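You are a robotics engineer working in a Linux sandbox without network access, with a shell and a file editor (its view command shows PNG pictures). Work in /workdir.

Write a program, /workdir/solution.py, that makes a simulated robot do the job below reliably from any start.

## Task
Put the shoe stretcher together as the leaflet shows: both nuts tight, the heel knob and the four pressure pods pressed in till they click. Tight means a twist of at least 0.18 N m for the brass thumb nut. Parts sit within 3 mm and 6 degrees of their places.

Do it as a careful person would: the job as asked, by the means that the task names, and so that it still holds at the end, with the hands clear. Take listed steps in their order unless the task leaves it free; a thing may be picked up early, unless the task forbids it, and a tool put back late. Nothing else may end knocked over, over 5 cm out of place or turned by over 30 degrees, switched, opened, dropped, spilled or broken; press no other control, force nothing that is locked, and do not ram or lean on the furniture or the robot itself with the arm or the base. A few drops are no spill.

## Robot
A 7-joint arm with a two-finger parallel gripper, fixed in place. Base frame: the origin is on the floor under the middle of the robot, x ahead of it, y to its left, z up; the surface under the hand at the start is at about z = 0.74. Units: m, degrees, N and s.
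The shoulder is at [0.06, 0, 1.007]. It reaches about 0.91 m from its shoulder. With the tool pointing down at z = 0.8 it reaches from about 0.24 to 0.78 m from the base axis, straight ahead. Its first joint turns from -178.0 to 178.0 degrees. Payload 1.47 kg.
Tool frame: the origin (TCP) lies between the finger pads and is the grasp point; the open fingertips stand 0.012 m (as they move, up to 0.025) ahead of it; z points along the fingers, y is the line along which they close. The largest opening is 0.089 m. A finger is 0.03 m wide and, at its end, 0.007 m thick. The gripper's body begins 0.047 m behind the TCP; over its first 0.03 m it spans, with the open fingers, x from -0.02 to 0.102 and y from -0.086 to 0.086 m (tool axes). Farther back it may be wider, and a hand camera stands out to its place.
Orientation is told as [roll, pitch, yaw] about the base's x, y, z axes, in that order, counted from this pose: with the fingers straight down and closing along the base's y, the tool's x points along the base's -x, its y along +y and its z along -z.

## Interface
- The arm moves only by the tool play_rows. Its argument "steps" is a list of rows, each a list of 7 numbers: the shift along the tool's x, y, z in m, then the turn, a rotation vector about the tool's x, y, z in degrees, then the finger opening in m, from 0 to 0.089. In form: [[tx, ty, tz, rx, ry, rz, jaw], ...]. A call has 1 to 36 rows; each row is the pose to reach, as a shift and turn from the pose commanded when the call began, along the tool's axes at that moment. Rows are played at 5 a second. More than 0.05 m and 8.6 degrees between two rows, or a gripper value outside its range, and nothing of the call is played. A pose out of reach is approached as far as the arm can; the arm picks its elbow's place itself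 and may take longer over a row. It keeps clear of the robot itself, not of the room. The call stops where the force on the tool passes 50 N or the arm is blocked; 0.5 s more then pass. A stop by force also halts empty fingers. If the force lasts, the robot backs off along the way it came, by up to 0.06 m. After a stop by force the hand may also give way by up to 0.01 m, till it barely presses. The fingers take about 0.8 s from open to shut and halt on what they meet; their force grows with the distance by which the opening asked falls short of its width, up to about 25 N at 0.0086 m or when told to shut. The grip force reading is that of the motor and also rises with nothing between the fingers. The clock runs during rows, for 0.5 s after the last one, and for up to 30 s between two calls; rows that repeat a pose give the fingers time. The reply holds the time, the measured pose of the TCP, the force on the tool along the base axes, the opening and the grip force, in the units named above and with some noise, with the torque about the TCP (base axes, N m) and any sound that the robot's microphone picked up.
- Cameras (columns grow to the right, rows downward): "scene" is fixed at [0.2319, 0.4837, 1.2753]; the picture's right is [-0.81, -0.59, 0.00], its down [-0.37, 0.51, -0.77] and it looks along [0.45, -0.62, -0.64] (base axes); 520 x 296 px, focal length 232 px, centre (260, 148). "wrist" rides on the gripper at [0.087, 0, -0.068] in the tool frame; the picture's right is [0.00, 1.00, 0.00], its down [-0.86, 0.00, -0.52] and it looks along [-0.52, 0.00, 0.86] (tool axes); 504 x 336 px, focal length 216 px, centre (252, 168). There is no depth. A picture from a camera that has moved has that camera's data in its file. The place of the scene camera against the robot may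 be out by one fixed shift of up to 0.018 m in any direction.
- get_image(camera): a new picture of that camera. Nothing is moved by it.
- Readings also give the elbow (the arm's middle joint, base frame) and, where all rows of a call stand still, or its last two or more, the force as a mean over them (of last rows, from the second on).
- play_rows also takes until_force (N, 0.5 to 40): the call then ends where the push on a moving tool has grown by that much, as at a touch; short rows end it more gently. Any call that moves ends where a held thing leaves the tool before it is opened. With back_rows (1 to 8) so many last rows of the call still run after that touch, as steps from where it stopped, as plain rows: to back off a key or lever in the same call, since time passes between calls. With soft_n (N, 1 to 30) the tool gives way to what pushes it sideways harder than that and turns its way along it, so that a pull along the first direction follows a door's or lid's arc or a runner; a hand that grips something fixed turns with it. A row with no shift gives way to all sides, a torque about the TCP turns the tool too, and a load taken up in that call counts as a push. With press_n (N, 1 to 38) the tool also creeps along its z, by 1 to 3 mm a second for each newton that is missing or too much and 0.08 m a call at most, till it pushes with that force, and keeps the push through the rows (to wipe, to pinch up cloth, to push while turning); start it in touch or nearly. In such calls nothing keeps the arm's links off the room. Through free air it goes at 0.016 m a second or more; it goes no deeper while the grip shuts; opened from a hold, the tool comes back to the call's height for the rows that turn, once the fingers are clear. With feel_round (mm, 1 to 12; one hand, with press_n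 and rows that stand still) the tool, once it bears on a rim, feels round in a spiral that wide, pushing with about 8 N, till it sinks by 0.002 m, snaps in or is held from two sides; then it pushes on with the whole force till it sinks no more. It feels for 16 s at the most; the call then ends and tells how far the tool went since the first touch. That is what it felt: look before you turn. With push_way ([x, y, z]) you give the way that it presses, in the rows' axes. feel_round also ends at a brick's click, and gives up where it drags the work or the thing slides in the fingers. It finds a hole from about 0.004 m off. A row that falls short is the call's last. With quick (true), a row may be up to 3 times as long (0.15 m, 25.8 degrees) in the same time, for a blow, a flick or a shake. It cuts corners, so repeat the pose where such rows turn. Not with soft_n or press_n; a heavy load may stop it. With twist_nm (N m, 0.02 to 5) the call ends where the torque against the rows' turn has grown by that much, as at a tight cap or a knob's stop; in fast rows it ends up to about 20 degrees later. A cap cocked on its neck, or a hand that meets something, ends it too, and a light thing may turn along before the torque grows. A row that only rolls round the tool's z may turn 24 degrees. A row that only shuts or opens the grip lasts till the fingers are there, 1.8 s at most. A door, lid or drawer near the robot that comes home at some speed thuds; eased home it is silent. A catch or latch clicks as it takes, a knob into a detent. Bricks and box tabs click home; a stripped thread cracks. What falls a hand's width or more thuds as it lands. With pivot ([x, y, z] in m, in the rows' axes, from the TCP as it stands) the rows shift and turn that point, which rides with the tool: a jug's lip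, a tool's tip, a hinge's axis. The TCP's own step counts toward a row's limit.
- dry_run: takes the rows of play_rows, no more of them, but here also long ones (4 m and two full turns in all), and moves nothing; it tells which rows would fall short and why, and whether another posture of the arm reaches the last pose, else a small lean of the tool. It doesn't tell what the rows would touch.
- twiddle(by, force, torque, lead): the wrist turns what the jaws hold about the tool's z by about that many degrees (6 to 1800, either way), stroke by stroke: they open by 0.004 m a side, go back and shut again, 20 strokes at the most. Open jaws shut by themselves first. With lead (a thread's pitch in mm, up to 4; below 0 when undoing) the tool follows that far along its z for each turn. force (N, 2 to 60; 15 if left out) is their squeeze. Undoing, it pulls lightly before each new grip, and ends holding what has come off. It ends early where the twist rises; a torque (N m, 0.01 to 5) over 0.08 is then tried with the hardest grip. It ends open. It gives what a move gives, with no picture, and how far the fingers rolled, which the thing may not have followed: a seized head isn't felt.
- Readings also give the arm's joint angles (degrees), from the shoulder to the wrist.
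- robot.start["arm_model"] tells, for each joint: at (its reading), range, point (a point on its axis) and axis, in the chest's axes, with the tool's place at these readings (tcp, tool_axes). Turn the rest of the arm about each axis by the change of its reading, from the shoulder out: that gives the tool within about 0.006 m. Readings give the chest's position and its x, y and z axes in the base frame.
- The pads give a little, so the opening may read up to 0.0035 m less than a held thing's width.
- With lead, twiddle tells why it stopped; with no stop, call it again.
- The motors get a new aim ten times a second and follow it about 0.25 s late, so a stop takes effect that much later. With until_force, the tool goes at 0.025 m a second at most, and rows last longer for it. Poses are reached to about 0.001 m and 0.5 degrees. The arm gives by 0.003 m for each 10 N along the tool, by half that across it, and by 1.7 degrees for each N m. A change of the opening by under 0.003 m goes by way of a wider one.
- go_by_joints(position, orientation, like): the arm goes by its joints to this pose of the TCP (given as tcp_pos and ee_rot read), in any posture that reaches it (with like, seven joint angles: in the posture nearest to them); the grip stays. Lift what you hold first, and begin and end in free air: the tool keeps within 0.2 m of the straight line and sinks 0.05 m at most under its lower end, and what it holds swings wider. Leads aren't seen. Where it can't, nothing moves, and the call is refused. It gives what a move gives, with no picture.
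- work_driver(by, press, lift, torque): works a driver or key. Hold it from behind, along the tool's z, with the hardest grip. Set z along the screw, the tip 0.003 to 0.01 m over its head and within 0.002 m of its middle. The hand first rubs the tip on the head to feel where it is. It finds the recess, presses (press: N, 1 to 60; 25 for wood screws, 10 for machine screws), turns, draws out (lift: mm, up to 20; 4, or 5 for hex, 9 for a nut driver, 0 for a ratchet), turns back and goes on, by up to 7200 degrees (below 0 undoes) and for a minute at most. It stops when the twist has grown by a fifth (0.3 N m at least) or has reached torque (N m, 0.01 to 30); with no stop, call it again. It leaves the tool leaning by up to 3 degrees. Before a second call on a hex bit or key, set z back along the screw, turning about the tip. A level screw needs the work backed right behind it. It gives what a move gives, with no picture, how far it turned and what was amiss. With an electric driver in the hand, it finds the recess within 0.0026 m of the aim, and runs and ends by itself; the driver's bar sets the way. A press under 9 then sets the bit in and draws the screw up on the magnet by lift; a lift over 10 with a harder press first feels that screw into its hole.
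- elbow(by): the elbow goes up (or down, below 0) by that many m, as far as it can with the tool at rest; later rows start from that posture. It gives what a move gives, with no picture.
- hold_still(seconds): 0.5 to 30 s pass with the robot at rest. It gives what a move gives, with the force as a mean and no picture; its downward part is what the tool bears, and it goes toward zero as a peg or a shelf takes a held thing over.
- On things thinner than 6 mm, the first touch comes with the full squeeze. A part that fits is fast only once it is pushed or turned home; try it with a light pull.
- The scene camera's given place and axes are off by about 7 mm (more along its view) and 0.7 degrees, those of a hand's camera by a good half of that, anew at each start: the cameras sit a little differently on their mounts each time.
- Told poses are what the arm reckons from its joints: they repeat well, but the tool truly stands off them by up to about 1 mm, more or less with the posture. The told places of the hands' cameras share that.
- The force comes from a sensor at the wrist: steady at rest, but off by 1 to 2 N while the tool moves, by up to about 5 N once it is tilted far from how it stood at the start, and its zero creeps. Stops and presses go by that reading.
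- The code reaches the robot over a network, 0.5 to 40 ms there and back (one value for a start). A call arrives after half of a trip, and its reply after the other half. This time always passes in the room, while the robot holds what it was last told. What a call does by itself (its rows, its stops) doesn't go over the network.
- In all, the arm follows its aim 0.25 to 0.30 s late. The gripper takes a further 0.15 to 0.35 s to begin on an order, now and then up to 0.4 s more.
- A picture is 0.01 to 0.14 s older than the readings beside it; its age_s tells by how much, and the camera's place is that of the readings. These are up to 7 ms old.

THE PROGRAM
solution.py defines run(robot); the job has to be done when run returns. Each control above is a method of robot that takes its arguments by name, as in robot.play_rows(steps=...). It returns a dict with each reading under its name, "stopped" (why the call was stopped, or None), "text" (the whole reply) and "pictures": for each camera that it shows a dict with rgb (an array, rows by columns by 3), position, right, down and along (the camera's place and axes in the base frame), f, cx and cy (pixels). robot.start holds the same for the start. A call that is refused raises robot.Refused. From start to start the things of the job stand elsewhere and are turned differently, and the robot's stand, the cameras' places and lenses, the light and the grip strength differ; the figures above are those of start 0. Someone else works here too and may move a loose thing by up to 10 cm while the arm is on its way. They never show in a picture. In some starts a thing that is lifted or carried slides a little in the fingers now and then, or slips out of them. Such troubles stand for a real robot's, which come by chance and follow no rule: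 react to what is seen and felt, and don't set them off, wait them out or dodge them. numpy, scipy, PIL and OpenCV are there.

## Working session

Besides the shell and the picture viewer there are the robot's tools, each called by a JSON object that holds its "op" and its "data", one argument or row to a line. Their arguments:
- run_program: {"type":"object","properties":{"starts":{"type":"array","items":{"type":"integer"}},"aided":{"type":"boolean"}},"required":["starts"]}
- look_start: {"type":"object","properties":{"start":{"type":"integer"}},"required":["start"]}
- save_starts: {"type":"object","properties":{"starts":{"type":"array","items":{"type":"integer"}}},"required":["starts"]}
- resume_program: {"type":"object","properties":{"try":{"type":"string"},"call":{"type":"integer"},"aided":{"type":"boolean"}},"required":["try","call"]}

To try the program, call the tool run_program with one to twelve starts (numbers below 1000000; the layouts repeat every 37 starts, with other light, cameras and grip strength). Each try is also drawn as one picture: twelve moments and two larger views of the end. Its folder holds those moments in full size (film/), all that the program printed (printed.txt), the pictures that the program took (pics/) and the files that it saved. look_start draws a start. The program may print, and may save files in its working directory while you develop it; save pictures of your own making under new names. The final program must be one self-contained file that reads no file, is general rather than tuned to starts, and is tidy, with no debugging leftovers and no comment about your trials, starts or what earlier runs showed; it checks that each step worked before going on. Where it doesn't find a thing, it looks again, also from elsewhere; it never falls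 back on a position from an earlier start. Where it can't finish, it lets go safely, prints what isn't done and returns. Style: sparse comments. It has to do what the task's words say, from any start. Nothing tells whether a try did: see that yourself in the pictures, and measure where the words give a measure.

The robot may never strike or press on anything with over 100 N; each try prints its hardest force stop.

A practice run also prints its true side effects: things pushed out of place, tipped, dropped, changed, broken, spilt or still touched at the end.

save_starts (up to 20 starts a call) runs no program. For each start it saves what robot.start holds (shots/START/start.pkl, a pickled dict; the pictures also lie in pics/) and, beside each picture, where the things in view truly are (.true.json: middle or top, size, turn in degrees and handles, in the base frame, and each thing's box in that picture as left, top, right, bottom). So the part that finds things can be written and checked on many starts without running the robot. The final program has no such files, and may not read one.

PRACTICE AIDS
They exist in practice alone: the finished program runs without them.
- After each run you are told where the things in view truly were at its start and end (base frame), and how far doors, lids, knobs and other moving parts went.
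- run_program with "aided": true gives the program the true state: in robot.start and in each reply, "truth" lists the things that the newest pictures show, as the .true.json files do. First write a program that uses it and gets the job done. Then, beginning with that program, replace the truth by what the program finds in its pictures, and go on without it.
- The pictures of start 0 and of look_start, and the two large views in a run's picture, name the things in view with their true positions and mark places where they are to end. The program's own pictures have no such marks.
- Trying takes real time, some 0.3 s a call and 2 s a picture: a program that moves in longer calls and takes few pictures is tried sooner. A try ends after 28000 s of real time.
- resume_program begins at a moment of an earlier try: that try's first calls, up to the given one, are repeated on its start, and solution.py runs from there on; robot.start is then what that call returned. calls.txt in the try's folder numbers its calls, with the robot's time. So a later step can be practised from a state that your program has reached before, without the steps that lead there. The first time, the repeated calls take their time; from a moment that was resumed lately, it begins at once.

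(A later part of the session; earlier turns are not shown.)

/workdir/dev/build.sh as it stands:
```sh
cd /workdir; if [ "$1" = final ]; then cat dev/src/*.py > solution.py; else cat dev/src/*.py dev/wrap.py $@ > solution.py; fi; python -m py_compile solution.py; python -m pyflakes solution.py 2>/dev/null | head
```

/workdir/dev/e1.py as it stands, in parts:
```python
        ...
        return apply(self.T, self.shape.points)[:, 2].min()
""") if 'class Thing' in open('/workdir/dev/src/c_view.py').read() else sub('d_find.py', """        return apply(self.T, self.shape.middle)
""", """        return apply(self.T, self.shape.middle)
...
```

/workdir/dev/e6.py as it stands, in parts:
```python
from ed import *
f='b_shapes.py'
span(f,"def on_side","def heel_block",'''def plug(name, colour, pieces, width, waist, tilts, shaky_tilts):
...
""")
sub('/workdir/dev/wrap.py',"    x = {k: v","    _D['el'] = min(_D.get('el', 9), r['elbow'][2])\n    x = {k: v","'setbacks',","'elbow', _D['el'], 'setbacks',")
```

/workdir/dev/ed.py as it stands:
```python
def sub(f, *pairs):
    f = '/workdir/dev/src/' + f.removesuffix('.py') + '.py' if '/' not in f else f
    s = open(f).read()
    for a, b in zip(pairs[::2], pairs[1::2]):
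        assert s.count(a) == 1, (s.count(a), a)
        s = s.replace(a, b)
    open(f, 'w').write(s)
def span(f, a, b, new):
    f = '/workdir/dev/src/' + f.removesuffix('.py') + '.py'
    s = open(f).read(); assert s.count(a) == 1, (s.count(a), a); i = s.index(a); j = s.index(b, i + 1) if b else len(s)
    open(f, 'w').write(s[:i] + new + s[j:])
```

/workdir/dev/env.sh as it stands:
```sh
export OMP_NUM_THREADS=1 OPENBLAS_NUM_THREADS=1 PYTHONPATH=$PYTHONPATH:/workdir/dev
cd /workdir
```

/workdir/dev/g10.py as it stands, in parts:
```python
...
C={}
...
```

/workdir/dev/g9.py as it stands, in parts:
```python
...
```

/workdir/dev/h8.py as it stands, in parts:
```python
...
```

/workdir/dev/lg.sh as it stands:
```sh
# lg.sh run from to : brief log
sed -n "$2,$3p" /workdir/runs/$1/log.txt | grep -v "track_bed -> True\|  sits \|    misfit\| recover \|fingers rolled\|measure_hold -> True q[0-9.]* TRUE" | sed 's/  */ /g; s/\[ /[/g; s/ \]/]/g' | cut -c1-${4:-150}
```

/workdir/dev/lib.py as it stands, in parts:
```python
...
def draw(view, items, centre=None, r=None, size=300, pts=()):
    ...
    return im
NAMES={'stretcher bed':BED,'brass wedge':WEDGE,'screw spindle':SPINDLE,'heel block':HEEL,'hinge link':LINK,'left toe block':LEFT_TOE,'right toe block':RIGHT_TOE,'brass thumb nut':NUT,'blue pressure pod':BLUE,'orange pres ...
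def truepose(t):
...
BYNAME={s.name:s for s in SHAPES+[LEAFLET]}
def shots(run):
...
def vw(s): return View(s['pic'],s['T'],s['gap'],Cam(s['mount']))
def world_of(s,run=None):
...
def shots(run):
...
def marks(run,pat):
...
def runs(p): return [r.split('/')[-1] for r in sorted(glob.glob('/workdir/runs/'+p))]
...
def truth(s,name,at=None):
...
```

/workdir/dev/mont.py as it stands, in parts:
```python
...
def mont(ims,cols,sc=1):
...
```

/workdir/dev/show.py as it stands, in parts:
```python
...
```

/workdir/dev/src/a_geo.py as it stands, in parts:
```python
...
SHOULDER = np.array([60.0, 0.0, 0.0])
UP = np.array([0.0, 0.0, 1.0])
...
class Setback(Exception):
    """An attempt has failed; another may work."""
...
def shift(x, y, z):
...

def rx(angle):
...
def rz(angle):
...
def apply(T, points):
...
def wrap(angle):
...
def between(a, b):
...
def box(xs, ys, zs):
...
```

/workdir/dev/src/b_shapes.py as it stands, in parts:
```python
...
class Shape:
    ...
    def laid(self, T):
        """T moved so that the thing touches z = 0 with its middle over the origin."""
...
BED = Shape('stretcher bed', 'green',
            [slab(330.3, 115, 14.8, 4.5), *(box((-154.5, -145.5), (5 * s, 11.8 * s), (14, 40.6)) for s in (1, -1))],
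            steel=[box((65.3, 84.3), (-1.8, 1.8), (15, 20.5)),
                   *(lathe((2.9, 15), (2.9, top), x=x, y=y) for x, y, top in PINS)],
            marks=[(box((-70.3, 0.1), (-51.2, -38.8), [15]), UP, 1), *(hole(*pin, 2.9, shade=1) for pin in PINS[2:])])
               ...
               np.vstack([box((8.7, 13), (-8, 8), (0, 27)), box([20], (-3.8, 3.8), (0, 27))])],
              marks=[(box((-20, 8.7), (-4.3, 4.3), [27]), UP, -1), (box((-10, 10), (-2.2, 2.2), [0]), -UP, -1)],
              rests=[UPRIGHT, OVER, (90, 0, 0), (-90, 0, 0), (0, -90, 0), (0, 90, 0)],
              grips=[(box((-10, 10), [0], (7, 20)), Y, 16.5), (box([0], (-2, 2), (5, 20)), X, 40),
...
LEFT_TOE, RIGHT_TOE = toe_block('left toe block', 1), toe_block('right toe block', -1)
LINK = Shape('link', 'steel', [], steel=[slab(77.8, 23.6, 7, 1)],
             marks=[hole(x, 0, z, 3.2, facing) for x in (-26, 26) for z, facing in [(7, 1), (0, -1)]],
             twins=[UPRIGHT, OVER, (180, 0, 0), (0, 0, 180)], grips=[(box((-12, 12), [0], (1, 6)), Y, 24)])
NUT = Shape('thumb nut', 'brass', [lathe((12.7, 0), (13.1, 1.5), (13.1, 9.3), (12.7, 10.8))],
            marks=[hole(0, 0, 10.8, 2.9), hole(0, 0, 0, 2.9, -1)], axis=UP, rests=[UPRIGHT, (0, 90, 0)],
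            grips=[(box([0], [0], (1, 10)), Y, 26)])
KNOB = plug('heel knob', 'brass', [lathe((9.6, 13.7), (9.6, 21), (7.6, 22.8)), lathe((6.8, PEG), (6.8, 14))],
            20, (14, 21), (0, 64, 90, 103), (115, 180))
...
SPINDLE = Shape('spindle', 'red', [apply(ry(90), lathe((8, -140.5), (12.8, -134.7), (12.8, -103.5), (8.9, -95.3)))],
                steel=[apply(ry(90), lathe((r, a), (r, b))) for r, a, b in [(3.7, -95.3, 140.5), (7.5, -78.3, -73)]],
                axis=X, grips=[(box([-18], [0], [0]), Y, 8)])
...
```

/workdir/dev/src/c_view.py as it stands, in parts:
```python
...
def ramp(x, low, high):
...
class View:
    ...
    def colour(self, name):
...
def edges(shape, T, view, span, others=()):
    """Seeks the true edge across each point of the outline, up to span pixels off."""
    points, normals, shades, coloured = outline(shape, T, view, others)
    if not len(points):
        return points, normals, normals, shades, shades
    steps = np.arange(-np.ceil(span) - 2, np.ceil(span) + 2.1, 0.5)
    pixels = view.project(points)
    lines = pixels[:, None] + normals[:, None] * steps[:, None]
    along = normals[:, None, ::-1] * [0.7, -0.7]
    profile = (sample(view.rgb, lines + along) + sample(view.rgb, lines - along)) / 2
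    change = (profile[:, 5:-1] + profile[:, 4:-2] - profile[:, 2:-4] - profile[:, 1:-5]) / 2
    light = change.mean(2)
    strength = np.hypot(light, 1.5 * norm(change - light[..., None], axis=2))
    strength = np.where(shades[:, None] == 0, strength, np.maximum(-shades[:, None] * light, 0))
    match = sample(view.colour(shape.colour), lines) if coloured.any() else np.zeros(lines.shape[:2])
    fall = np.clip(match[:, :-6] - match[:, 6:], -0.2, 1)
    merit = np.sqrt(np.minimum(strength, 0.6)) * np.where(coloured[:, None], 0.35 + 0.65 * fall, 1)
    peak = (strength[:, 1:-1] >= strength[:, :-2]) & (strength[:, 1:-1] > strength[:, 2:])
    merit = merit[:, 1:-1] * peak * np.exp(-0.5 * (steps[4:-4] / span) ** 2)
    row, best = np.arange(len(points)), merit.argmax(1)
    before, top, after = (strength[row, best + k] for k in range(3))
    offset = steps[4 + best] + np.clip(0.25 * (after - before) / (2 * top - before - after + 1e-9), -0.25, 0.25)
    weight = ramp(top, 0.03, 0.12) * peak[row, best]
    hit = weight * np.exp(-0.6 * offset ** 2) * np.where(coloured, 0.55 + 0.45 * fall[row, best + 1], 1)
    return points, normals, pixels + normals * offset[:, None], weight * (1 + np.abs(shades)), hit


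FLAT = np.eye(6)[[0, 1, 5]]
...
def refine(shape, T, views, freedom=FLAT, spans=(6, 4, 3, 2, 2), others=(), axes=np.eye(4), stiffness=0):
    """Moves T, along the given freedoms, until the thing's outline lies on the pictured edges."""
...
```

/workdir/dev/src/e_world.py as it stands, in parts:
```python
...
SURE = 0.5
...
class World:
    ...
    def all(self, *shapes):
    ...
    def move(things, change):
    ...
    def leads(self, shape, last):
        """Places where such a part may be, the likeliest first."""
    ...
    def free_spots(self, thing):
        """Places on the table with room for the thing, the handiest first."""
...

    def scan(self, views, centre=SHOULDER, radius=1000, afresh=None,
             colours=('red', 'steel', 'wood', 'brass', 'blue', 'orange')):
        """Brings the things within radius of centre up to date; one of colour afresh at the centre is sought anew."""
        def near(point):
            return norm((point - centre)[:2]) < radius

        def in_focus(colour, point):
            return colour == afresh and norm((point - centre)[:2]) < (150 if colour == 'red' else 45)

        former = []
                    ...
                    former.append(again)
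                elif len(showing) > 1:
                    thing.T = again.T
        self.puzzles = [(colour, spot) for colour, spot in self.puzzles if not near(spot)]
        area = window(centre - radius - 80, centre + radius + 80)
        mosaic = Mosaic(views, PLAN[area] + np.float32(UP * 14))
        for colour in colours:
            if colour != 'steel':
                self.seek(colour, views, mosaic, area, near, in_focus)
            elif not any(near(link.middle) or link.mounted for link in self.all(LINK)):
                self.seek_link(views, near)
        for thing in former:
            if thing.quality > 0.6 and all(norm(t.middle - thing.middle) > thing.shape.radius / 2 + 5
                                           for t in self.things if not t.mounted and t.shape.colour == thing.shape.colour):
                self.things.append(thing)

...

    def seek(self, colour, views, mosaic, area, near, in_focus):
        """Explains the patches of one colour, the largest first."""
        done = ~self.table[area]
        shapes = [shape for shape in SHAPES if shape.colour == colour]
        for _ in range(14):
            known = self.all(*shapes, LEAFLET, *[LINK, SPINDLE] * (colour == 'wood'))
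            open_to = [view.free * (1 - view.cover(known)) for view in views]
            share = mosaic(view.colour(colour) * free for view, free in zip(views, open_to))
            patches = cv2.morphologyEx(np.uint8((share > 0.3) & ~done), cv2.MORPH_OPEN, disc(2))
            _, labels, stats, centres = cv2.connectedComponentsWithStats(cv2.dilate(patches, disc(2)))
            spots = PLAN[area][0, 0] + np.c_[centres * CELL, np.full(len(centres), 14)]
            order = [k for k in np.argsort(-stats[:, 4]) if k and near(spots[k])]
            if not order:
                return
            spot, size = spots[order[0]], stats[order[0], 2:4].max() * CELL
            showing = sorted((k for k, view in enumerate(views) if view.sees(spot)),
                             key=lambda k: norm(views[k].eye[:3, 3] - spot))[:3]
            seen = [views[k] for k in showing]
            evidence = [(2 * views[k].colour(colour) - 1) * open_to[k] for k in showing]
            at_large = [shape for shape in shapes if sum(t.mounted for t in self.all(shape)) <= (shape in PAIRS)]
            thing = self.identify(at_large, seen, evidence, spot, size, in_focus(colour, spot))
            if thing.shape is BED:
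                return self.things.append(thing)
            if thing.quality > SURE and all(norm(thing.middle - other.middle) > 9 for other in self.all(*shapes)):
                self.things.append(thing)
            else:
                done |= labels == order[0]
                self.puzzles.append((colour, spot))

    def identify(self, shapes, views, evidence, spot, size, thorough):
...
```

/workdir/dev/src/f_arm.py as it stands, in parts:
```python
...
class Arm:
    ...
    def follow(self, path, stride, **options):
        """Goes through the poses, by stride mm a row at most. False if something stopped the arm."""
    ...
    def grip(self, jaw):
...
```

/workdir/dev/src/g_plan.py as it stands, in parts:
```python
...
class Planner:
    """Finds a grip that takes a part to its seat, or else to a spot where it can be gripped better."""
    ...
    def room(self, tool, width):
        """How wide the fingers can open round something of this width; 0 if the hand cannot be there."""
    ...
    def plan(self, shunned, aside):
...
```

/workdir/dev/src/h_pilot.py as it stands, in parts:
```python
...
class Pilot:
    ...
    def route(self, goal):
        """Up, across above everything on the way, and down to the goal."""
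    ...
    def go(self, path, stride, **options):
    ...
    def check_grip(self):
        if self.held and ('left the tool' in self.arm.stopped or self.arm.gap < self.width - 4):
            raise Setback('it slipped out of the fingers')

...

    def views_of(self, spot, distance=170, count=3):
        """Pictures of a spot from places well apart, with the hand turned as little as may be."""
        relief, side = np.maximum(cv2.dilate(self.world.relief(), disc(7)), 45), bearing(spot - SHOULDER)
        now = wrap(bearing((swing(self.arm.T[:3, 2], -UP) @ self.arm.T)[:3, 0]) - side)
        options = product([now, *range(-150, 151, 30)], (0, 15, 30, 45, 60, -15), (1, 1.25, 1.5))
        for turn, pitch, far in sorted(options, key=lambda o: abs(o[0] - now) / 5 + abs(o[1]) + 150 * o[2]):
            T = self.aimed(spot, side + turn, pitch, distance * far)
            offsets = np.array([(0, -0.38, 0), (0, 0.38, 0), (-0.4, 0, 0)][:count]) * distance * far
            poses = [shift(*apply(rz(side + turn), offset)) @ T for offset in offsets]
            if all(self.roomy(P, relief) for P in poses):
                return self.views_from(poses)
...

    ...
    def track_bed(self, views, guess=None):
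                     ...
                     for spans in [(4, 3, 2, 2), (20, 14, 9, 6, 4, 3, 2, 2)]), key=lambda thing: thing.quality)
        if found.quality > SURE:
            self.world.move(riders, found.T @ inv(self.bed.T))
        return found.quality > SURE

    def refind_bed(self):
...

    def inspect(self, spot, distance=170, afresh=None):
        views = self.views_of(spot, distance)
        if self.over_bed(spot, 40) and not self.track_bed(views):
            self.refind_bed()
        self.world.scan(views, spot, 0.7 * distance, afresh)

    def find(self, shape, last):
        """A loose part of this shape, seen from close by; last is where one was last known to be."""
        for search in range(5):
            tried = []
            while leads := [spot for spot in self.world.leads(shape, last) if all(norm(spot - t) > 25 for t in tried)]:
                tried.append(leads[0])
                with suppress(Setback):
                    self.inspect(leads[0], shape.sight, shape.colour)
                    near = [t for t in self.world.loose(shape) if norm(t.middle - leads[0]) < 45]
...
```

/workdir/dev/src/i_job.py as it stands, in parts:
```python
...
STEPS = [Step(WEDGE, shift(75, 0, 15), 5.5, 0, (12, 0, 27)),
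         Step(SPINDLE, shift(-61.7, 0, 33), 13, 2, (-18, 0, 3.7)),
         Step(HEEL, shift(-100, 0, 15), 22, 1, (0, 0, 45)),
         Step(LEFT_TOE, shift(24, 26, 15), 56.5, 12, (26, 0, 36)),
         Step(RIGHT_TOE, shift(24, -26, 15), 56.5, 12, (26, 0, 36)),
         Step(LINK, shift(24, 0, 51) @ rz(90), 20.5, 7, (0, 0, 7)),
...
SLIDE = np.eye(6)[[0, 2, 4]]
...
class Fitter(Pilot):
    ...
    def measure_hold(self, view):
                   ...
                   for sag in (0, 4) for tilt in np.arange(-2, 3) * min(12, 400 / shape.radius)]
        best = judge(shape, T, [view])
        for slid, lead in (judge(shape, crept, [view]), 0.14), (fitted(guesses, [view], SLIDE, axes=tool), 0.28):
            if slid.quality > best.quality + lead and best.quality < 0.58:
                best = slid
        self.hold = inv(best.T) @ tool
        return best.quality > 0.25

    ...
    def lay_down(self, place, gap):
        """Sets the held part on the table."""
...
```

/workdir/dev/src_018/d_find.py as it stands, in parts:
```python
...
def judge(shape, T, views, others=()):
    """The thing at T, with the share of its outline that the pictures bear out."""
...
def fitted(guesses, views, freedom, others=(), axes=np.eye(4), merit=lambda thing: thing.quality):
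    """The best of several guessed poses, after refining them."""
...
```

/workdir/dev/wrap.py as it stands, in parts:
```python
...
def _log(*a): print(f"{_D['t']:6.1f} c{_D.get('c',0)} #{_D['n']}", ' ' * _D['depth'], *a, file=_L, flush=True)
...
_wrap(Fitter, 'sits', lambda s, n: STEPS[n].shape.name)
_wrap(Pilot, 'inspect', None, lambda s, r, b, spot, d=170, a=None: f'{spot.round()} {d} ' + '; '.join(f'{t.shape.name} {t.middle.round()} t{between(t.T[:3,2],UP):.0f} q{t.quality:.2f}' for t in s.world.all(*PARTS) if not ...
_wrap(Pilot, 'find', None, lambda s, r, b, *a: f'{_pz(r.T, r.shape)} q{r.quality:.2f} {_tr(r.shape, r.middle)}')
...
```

```bash
cd /workdir; . dev/env.sh; cat > /tmp/m8.py <<'EOF'
exec(open('/workdir/dev/lib.py').read())
ims=[]
for r,n in [('019_start77',19),('018_start46',19),('019_start54',142)]:
    S=shots(r); s=S[n]; sh=BYNAME[s['held'][0]]; T=s['T']@inv(s['held'][1]); c=apply(T,sh.middle)
    T0=S[n-1]['T']@inv(s['held'][1])
    ims+=[draw(vw(S[n-1]),[(sh,T0)],apply(T0,sh.middle),50,300),draw(vw(s),[],c,50,300),draw(vw(s),[(sh,T)],c,50,300)]
    print(judge(sh,T0,[vw(S[n-1])]).quality)
cv2.imwrite('/workdir/pics/m.png',mont(ims,3))
EOF
python /tmp/m8.py; sh dev/lg.sh 019_start77 3 30 150; grep "measure_hold" runs/019_start77/log.txt | head -3
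```

```text
0.20923241533567818
0.467446044880804
0.18195531712640647
 41.5 c28 #14 bring ======== wedge
 58.5 c34 #17 inspect -> [608. -156. 14.] 170 wedge [608. -156. 14.] t0 q0.75 [4.4s]
 58.5 c34 #17 find -> [607.6 -155.9 13.5] yaw -76.9 tilt 0.0 q0.75 TRUE d[0.4 0.9 -0.5] yaw -77.0 tilt 0 [4.4s]
 58.5 c34 #17 plan -> w16 (0, 0)>(0, 0) at [0. 0. 20.5] g29,29 SEAT 
 78.5 c43 #19 pick -> gap 16.4 off [0.5 0.7 -0.1] [0.2 0.1 0.1] 
 82.5 c46 #20 measure_hold -> False q0.21 TRUE d[0.6 0.3 0.1] yaw -90.0 tilt 0 
 83.8 c47 #20 put_aside 
 86.4 c49 #21 measure_hold -> False q0.21 TRUE d[0.7 -0.4 0.1] yaw -106.0 tilt 0 
 89.5 c50 #21 release at [228.4 -15.6 -0.1] yaw -15.7 tilt 0.2 F[-0.6 0.1 -0.4]
 94.3 c54 #22 raise_elbow [-5.1 8.3 -50.9 122.7 8.2 52.5 44.7]
 95.2 c55 #22 ~ [333.7 -384.8 156.8] g88.8 {'out of reach, approached as far as the arm can': 'row 1'}
 99.1 c59 #24 inspect -> [440. -369. 0.] 260 link [604. -411. 14.] t0 q0.85; thumb nut [343. -270. 5.] t0 q0.73; heel knob [509. -412. 11.] t0 q0.76; 
 101.0 c61 #25 raise_elbow [-3.7 16.8 -45.1 125.5 16.5 44.1 45.8]
 102.1 c62 #25 ~ [378.6 -350.4 93.7] g88.8 {'out of reach, approached as far as the arm can': 'row 1'}
 105.1 c66 #27 inspect -> [441. -370. 13.] 170 heel knob [509. -412. 11.] t0 q0.76; wedge [441. -370. 13.] t0 q0.75 
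 105.1 c66 #27 find -> [440.9 -369.7 13.5] yaw -105.9 tilt 0.0 q0.75 TRUE d[0.1 0.7 -0.5] yaw -106.0 tilt 0 
 105.1 c66 #27 plan -> w16 (0, 0)>(0, 0) at [0. 0. 20.5] g29,29 SEAT 
 118.2 c75 #29 pick -> gap 16.4 off [0.1 -0.5 0.] [-0.2 -0.2 -0.1] 
 127.5 c83 #30 ~ [454.9 -215.1 54.4] g16.4 stopped in row 5: touch 
 129.0 c84 #30 release at [75.3 -0.2 15.5] yaw 0.2 tilt 0.1 F[0.6 -2.5 -0.2]
 135.6 c90 #32 misfit -> [1.1 -0.9] TRUE d[-0.6 -0.2 0.4] yaw -90.0 tilt 0 
 135.6 c90 #32 bring ======== spindle
 141.6 c96 #35 inspect -> [555. -204. 20.] 302.56428345890396 spindle [556. -204. 20.] t0 q0.58 
 141.6 c96 #35 find -> [556.4 -203.5 20.] yaw -93.0 tilt 0.0 q0.58 TRUE d[-1.4 0.5 0.] yaw -93.0 tilt 11 
  82.5 c46 #20   measure_hold -> False q0.21 TRUE d[0.6 0.3 0.1] yaw -90.0 tilt 0 
  86.4 c49 #21     measure_hold -> False q0.21 TRUE d[ 0.7 -0.4  0.1] yaw -106.0 tilt 0 
 122.0 c78 #30   measure_hold -> True q0.49 TRUE d[-0.1  0.7  0.6] yaw -90.0 tilt 0 
```

View /workdir/pics/m.png

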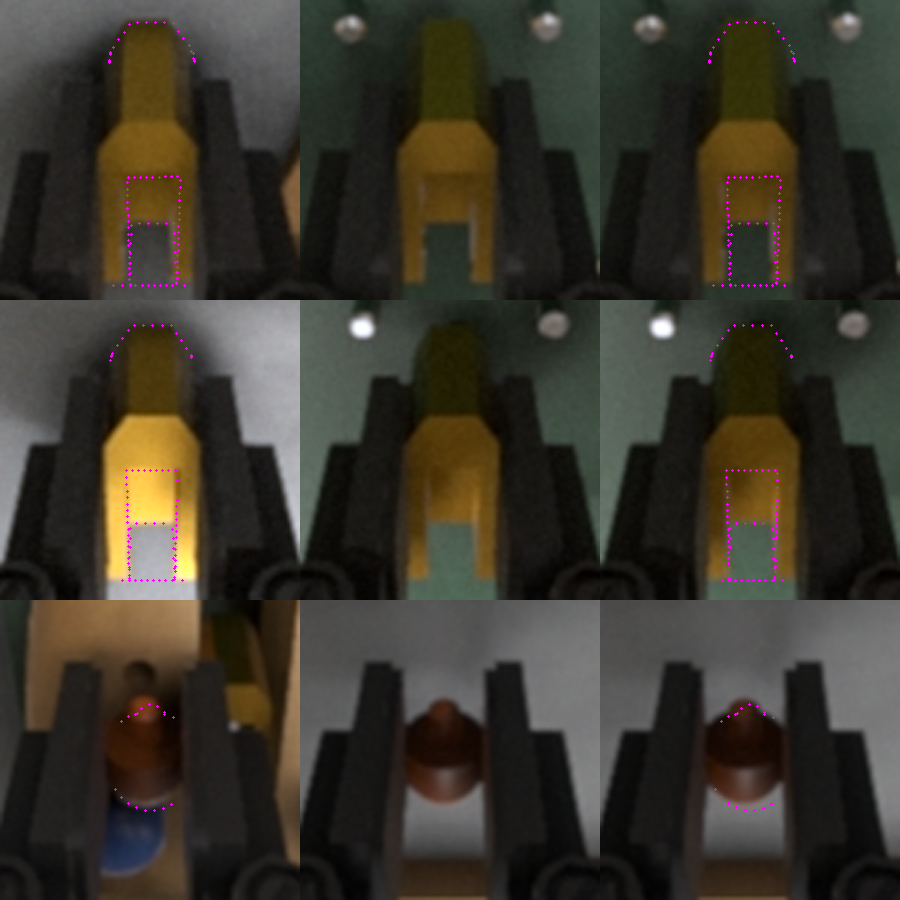

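```bash
cd /workdir; . dev/env.sh; cat > /tmp/e11.py <<'EOF'
from ed import *
sub('b_shapes','''              marks=[(box((-20, 8.7), (-4.3, 4.3), [27]), UP, -1), (box((-10, 10), (-2.2, 2.2), [0]), -UP, -1)],
''','''              marks=[(box((-20, 8.7), (-4.3, 4.3), [27]), UP, -1), (box((-10, 10), (-2.2, 2.2), [0]), -UP, -1),
                     (np.vstack([box((-20, 13), (-8, 8), [27]), box([20], (-3.8, 3.8), [27])]), UP, 0)],
''')
sub('i_job','''        best = judge(shape, T, [view])
        for slid, lead in (judge(shape, crept, [view]), 0.14), (fitted(guesses, [view], SLIDE, axes=tool), 0.28):
''','''        best, swung = judge(shape, T, [view]), fitted(guesses, [view], SLIDE, axes=tool)
        unlikely = 0.25 + norm(swung.middle - best.middle) / shape.radius
        for slid, lead in (judge(shape, crept, [view]), 0.14), (swung, unlikely):
''','return best.quality > 0.25','return best.quality > 0.14')
EOF
python /tmp/e11.py; python dev/h8.py | grep -v "^18 51" & python dev/g9.py wedge '019_*' '018_*'; wait
```

```text
15  1 95 heel knob True q0.04>0.25 [ 6.  -0.3  8.8] [ 5.9 -0.3  5.2] tilt 90 91
15 16 82 right toe  True q0.14>0.54 [-1.3  0.9  3.5] [-1.3  0.9  0.3] tilt 3 1
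15 19 147 orange pod True q0.06>0.37 [-1.4  0.5  4.3] [-1.5  0.5  2.1] tilt 0 1
15  9 117 orange pod True q0.33>0.33 [2.7 0.4 2.5] [2.7 0.4 2.5] tilt 90 90
17 14 73 left toe b True q0.09>0.42 [-0.2 -0.1  5.4] [-0.3 -0.1  0.4] tilt 7 1
17 17 101 left toe b True q0.24>0.58 [0.7 0.3 0.2] [ 0.9  0.3 -3.3] tilt 90 90
17 37 51 spindle True q0.69>0.69 [ 0.2 -0.1  6.7] [ 0.2 -0.1  6.7] tilt 103 180
17 37 52 spindle True q0.23>0.81 [ 0.5 -0.4  4.7] [-0.1 -0.4  3.9] tilt 101 179
17 37 53 spindle True q0.63>0.63 [-0.  -0.5  3.8] [-0.  -0.5  3.8] tilt 101 180
17 37 54 spindle True q0.39>0.77 [-0.3 -0.6  3.8] [-0.4 -0.6  2.5] tilt 100 179
18 45 37 spindle True q0.67>0.67 [-0.5  0.9 -7.2] [-0.5  0.9 -7.2] tilt 38 180
18 47 98 left toe b False q0.08>0.08 [-1.3  0.1  4.7] [-1.3  0.1  4.7] tilt 28 0
18 47 99 left toe b True q0.06>0.27 [-1.3  0.5  3.5] [-1.4  0.5  1.4] tilt 18 10
18 47 166 link True q0.29>0.29 [-0.5  0.7 -3.5] [-0.5  0.7 -3.5] tilt 158 18
18 49 27 wedge False q0.01>0.01 [-18.6  -0.1   4.7] [-18.6  -0.1   4.7] tilt 87 90
18 49 111 left toe b True q0.04>0.77 [-0.4  0.5 15. ] [ 0.1  0.5 -1.2] tilt 180 179
18 49 130 left toe b True q0.22>0.59 [-1.4  0.9  2.1] [0.3 0.9 0.4] tilt 6 5
18 49 131 left toe b True q0.13>0.29 [-1.  -0.5  7.7] [ 1.3 -0.5  2.8] tilt 7 1
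18 49 206 right toe  False q0.08>0.08 [-1.9 -0.7  6.6] [-1.9 -0.7  6.6] tilt 32 0
19 74 27 spindle True q0.22>0.73 [-1.2  0.3  2.6] [-1.3  0.3  0.5] tilt 12 178
507 [1.3  1.22]
26 0
```

```bash
cd /workdir; . dev/env.sh; python dev/show.py 019_start77 114 115 116; cp pics/m.png pics/m1.png;  python dev/show.py 019_start77 114@526,-214,10,30 115@526,-214,10,30 116@526,-214,10,30 144@526,-214,10,30; python -c "
import cv2,numpy as np
a,b=cv2.imread('/workdir/pics/m1.png'),cv2.imread('/workdir/pics/m.png')
cv2.imwrite('/workdir/pics/m.png',np.vstack([cv2.resize(a,(b.shape[1],a.shape[0]*b.shape[1]//a.shape[1])),b]))"; python dev/g10.py 019_start77:120,129,144:knob
```

```text
019_start77 120 heel knob True (array([ 526., -214.,   10.]), 97) None 1s
019_start77 129 heel knob True (array([ 526., -214.,   10.]), 97) None 1s
019_start77 144 heel knob True (array([ 526., -214.,   10.]), 97) [-0.16 -0.71 -0.4 ] t90 q0.51 1s
```

View /workdir/pics/m.png

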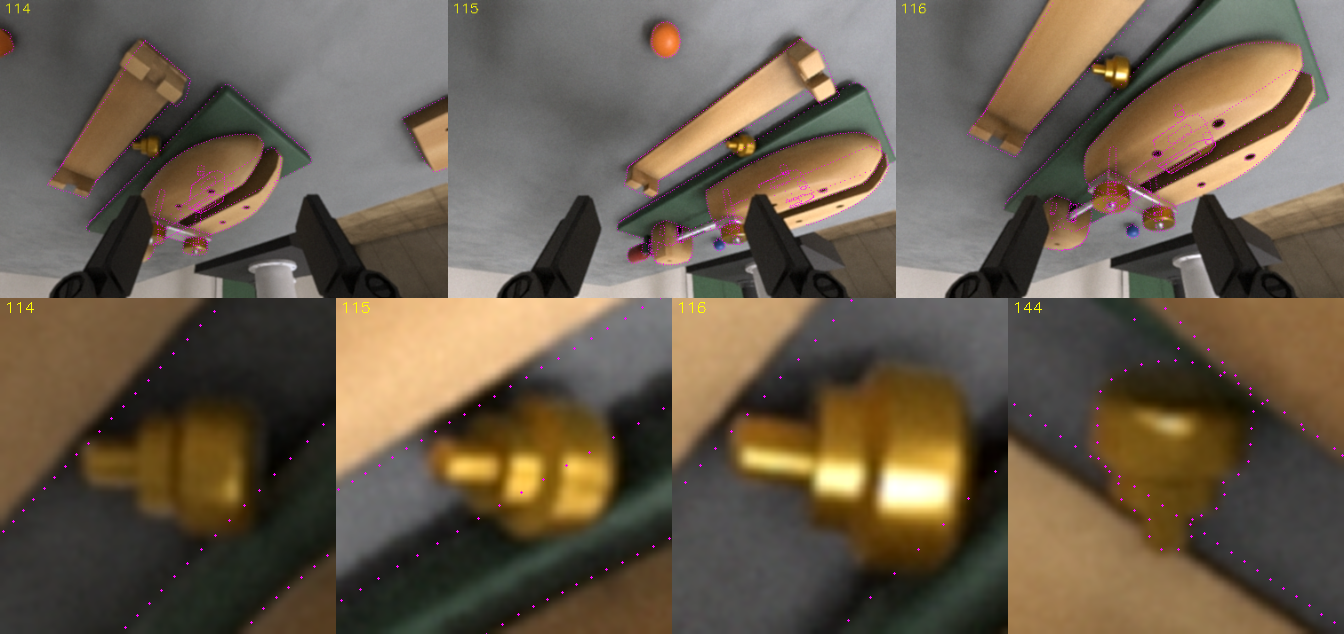

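```bash
cd /workdir; . dev/env.sh; cat > /tmp/m9.py <<'EOF'
exec(open('/workdir/dev/lib.py').read())
src=open('/workdir/dev/src/c_view.py').read()
new=src.replace("weight = ramp(top, 0.03, 0.12)","weight = ramp(top / np.clip(profile.mean((1, 2)) * 1.3, 0.45, 1), 0.03, 0.12)")
C=[]
for r in runs('01[89]_*'):
    M=marks(r,'track_bed -> False')[:2]
    if M:
        S=shots(r)
        for n,st,l in M: C.append((r,n,S[n-2:n] if not S[n-1]['held'] else S[n-1:n]))
K=shots('019_start77'); K=[K[114:117],K[123:126],K[138:141]]
for code in (src,new):
    exec(code); o=[]
    for r,n,S in C:
        W=world_of(S[-1]); V=[vw(s) for s in S]; bed=W.all(BED)[0]; oth=[(t.shape,t.T) for t in W.things if t.mounted and t is not bed]
        g=lambda T:judge(BED,refine(BED,T,V,FLAT,(4,3,2,2),oth),V,oth)
        f=g(bed.T); t=truth(S[-1],'stretcher bed')
        o.append(f"{r[9:]}#{n} {f.quality:.2f}/{g(bed.T@shift(15,15,0)).quality:.2f} e{t and round(norm((t['p']-f.middle)[:2]),1)}")
    print(*o,sep='; ')
    for S in K:
        W=world_of(S[-1],'019_start77'); V=[vw(s) for s in S]; p=np.array([523,-218,14.])
        f=W.identify([KNOB],V,[(2*v.colour('brass')-1)*v.free for v in V],p,30,True); print(f.middle,round(f.quality,2),between(f.T[:3,2],UP))
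EOF
python /tmp/m9.py
```

```text
44#188 0.42/0.10 eNone; 48#54 0.63/0.08 e1.5; 48#59 0.49/0.05 e0.7; 51#135 0.52/0.10 e0.9; 54#155 0.45/0.07 e2.2; 77#117 0.50/0.12 e0.8; 77#126 0.48/0.13 e1.2
[ 526.34 -214.33    9.6 ] 0.49 90.0
[ 527.33 -214.97   11.51] 0.45 103.0
[ 526.23 -214.39    9.6 ] 0.51 90.0
44#188 0.45/0.12 eNone; 48#54 0.65/0.08 e1.5; 48#59 0.51/0.05 e0.7; 51#135 0.69/0.11 e0.9; 54#155 0.65/0.09 e2.3; 77#117 0.62/0.14 e0.9; 77#126 0.62/0.15 e1.2
[ 526.33 -214.34    9.6 ] 0.48 90.0
[ 527.33 -214.98   11.51] 0.45 103.0
[ 526.2  -214.39    9.6 ] 0.53 90.0
```

```bash
cd /workdir; . dev/env.sh; cat > /tmp/e12.py <<'EOF'
from ed import *
sub('e_world','''    def scan(self, views, centre=SHOULDER, radius=1000, afresh=None,
''','''    def scan(self, views, centre=SHOULDER, radius=1000, afresh=None, sure=SURE,
''','self.seek(colour, views, mosaic, area, near, in_focus)','self.seek(colour, views, mosaic, area, near, in_focus, sure)',
'def seek(self, colour, views, mosaic, area, near, in_focus):','def seek(self, colour, views, mosaic, area, near, in_focus, sure):',
'''            if thing.quality > SURE and all(norm(thing.middle - other.middle) > 9''','''            needed = sure if in_focus(colour, spot) else SURE
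            if thing.quality > needed and all(norm(thing.middle - other.middle) > 9''')
sub('h_pilot','''        if found.quality > SURE:
            self.world.move(riders, found.T @ inv(self.bed.T))
        return found.quality > SURE
''','''        if found.quality < 0.38:
            return False
        self.world.move(riders, found.T @ inv(self.bed.T))
        return True
''',
'''    def views_of(self, spot, distance=170, count=3):
        """Pictures of a spot from places well apart, with the hand turned as little as may be."""''',
'''    def views_of(self, spot, distance=170, count=3, turned=0):
        """Pictures of a spot from places well apart, with the hand turned by about that much."""''',
'''self.arm.T)[:3, 0]) - side)''','''self.arm.T)[:3, 0]) - side + turned)''',
'''    def inspect(self, spot, distance=170, afresh=None):
        views = self.views_of(spot, distance)
''','''    def inspect(self, spot, distance=170, afresh=None, sure=SURE, turned=0):
        views = self.views_of(spot, distance, 3, turned)
''','0.7 * distance, afresh)','0.7 * distance, afresh, sure)',
'''        for search in range(5):
            tried = []
''','''        for search, turned in enumerate((0, 70, -70, 140, 0)):
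            tried, sure = [], SURE - 0.08 * (search > 0 and shape.radius < 30)
''','self.inspect(leads[0], shape.sight, shape.colour)','self.inspect(leads[0], shape.sight, shape.colour, sure, turned)')
sub('/workdir/dev/wrap.py','spot, d=170, a=None:','spot, d=170, a=None, *x:')
EOF
python /tmp/e12.py; cat > dev/x_drop.py <<'EOF'

# practice: let go of parts on the way, to exercise the recovery
_dropped = set(); _insert = Fitter.insert; _M = {}
def insert(self, step, plan):
    k = _M['steps'].index(id(step))
    if k not in _dropped:
        _dropped.add(k)
        rng = np.random.default_rng([k, _M['seed']])
        if step.shape is LEFT_TOE and _M['seed'] % 2 or step.shape is RIGHT_TOE and _M['seed'] % 4 == 0:
            P = Planner(self.world, self.kinematics, self.held, plan.end); lean = step.shape.laid(rx(rng.choice([-60, 60])))
            for spot, yaw in product(self.world.free_spots(self.held), range(0, 360, 30)):
                place = shift(*spot + UP * 12) @ rz(yaw) @ lean
                if P.room(place @ self.hold, 40):
                    _log('DROP on its side'); self.lay_down(place, 48); raise Setback('practice')
        elif rng.random() < (0.7 if not _M['nuts'] else step.shape in (NUT, LINK, SPINDLE)):
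            goal = shift(0, 0, step.entry + 10 - step.slack) @ plan.end @ self.hold
            path = self.route(goal); n = rng.integers(2, len(path) + 1)
            self.go(path[:n], 22)
            _log('DROP', step.shape.name, apply(inv(self.bed.T), self.arm.T[:3, 3]))
            self.arm.grip(min(self.arm.gap + 25, 89))
            self.arm.follow([shift(0, 0, 45) @ self.arm.T], 20); self.arm.grip(0)
            self.arm.stopped = 'left the tool'; self.check_grip()
    return _insert(self, step, plan)
Fitter.insert = insert
_assemble = Fitter.assemble
def assemble(self):
    _M['seed'] = int(abs(self.arm.mount[0, 3]) * 1000); _M['nuts'] = _M['seed'] % 3 == 0; _M['steps'] = [id(s) for s in STEPS]; _M['keep'] = STEPS[:]
    STEPS[:] = STEPS[:8] if _M['nuts'] else STEPS[:6] + STEPS[8:]
    print('MODE nuts' if _M['nuts'] else 'MODE no nuts')
    while True:
        try: return _assemble(self)
        except Unfinished as e:
            print('GAVE UP', STEPS[len(self.placed)].shape.name, e); _log('GAVE UP', e); del STEPS[len(self.placed)]
Fitter.assemble = assemble
EOF
sh dev/build.sh dev/x_drop.py
```

```text
(no output)
```

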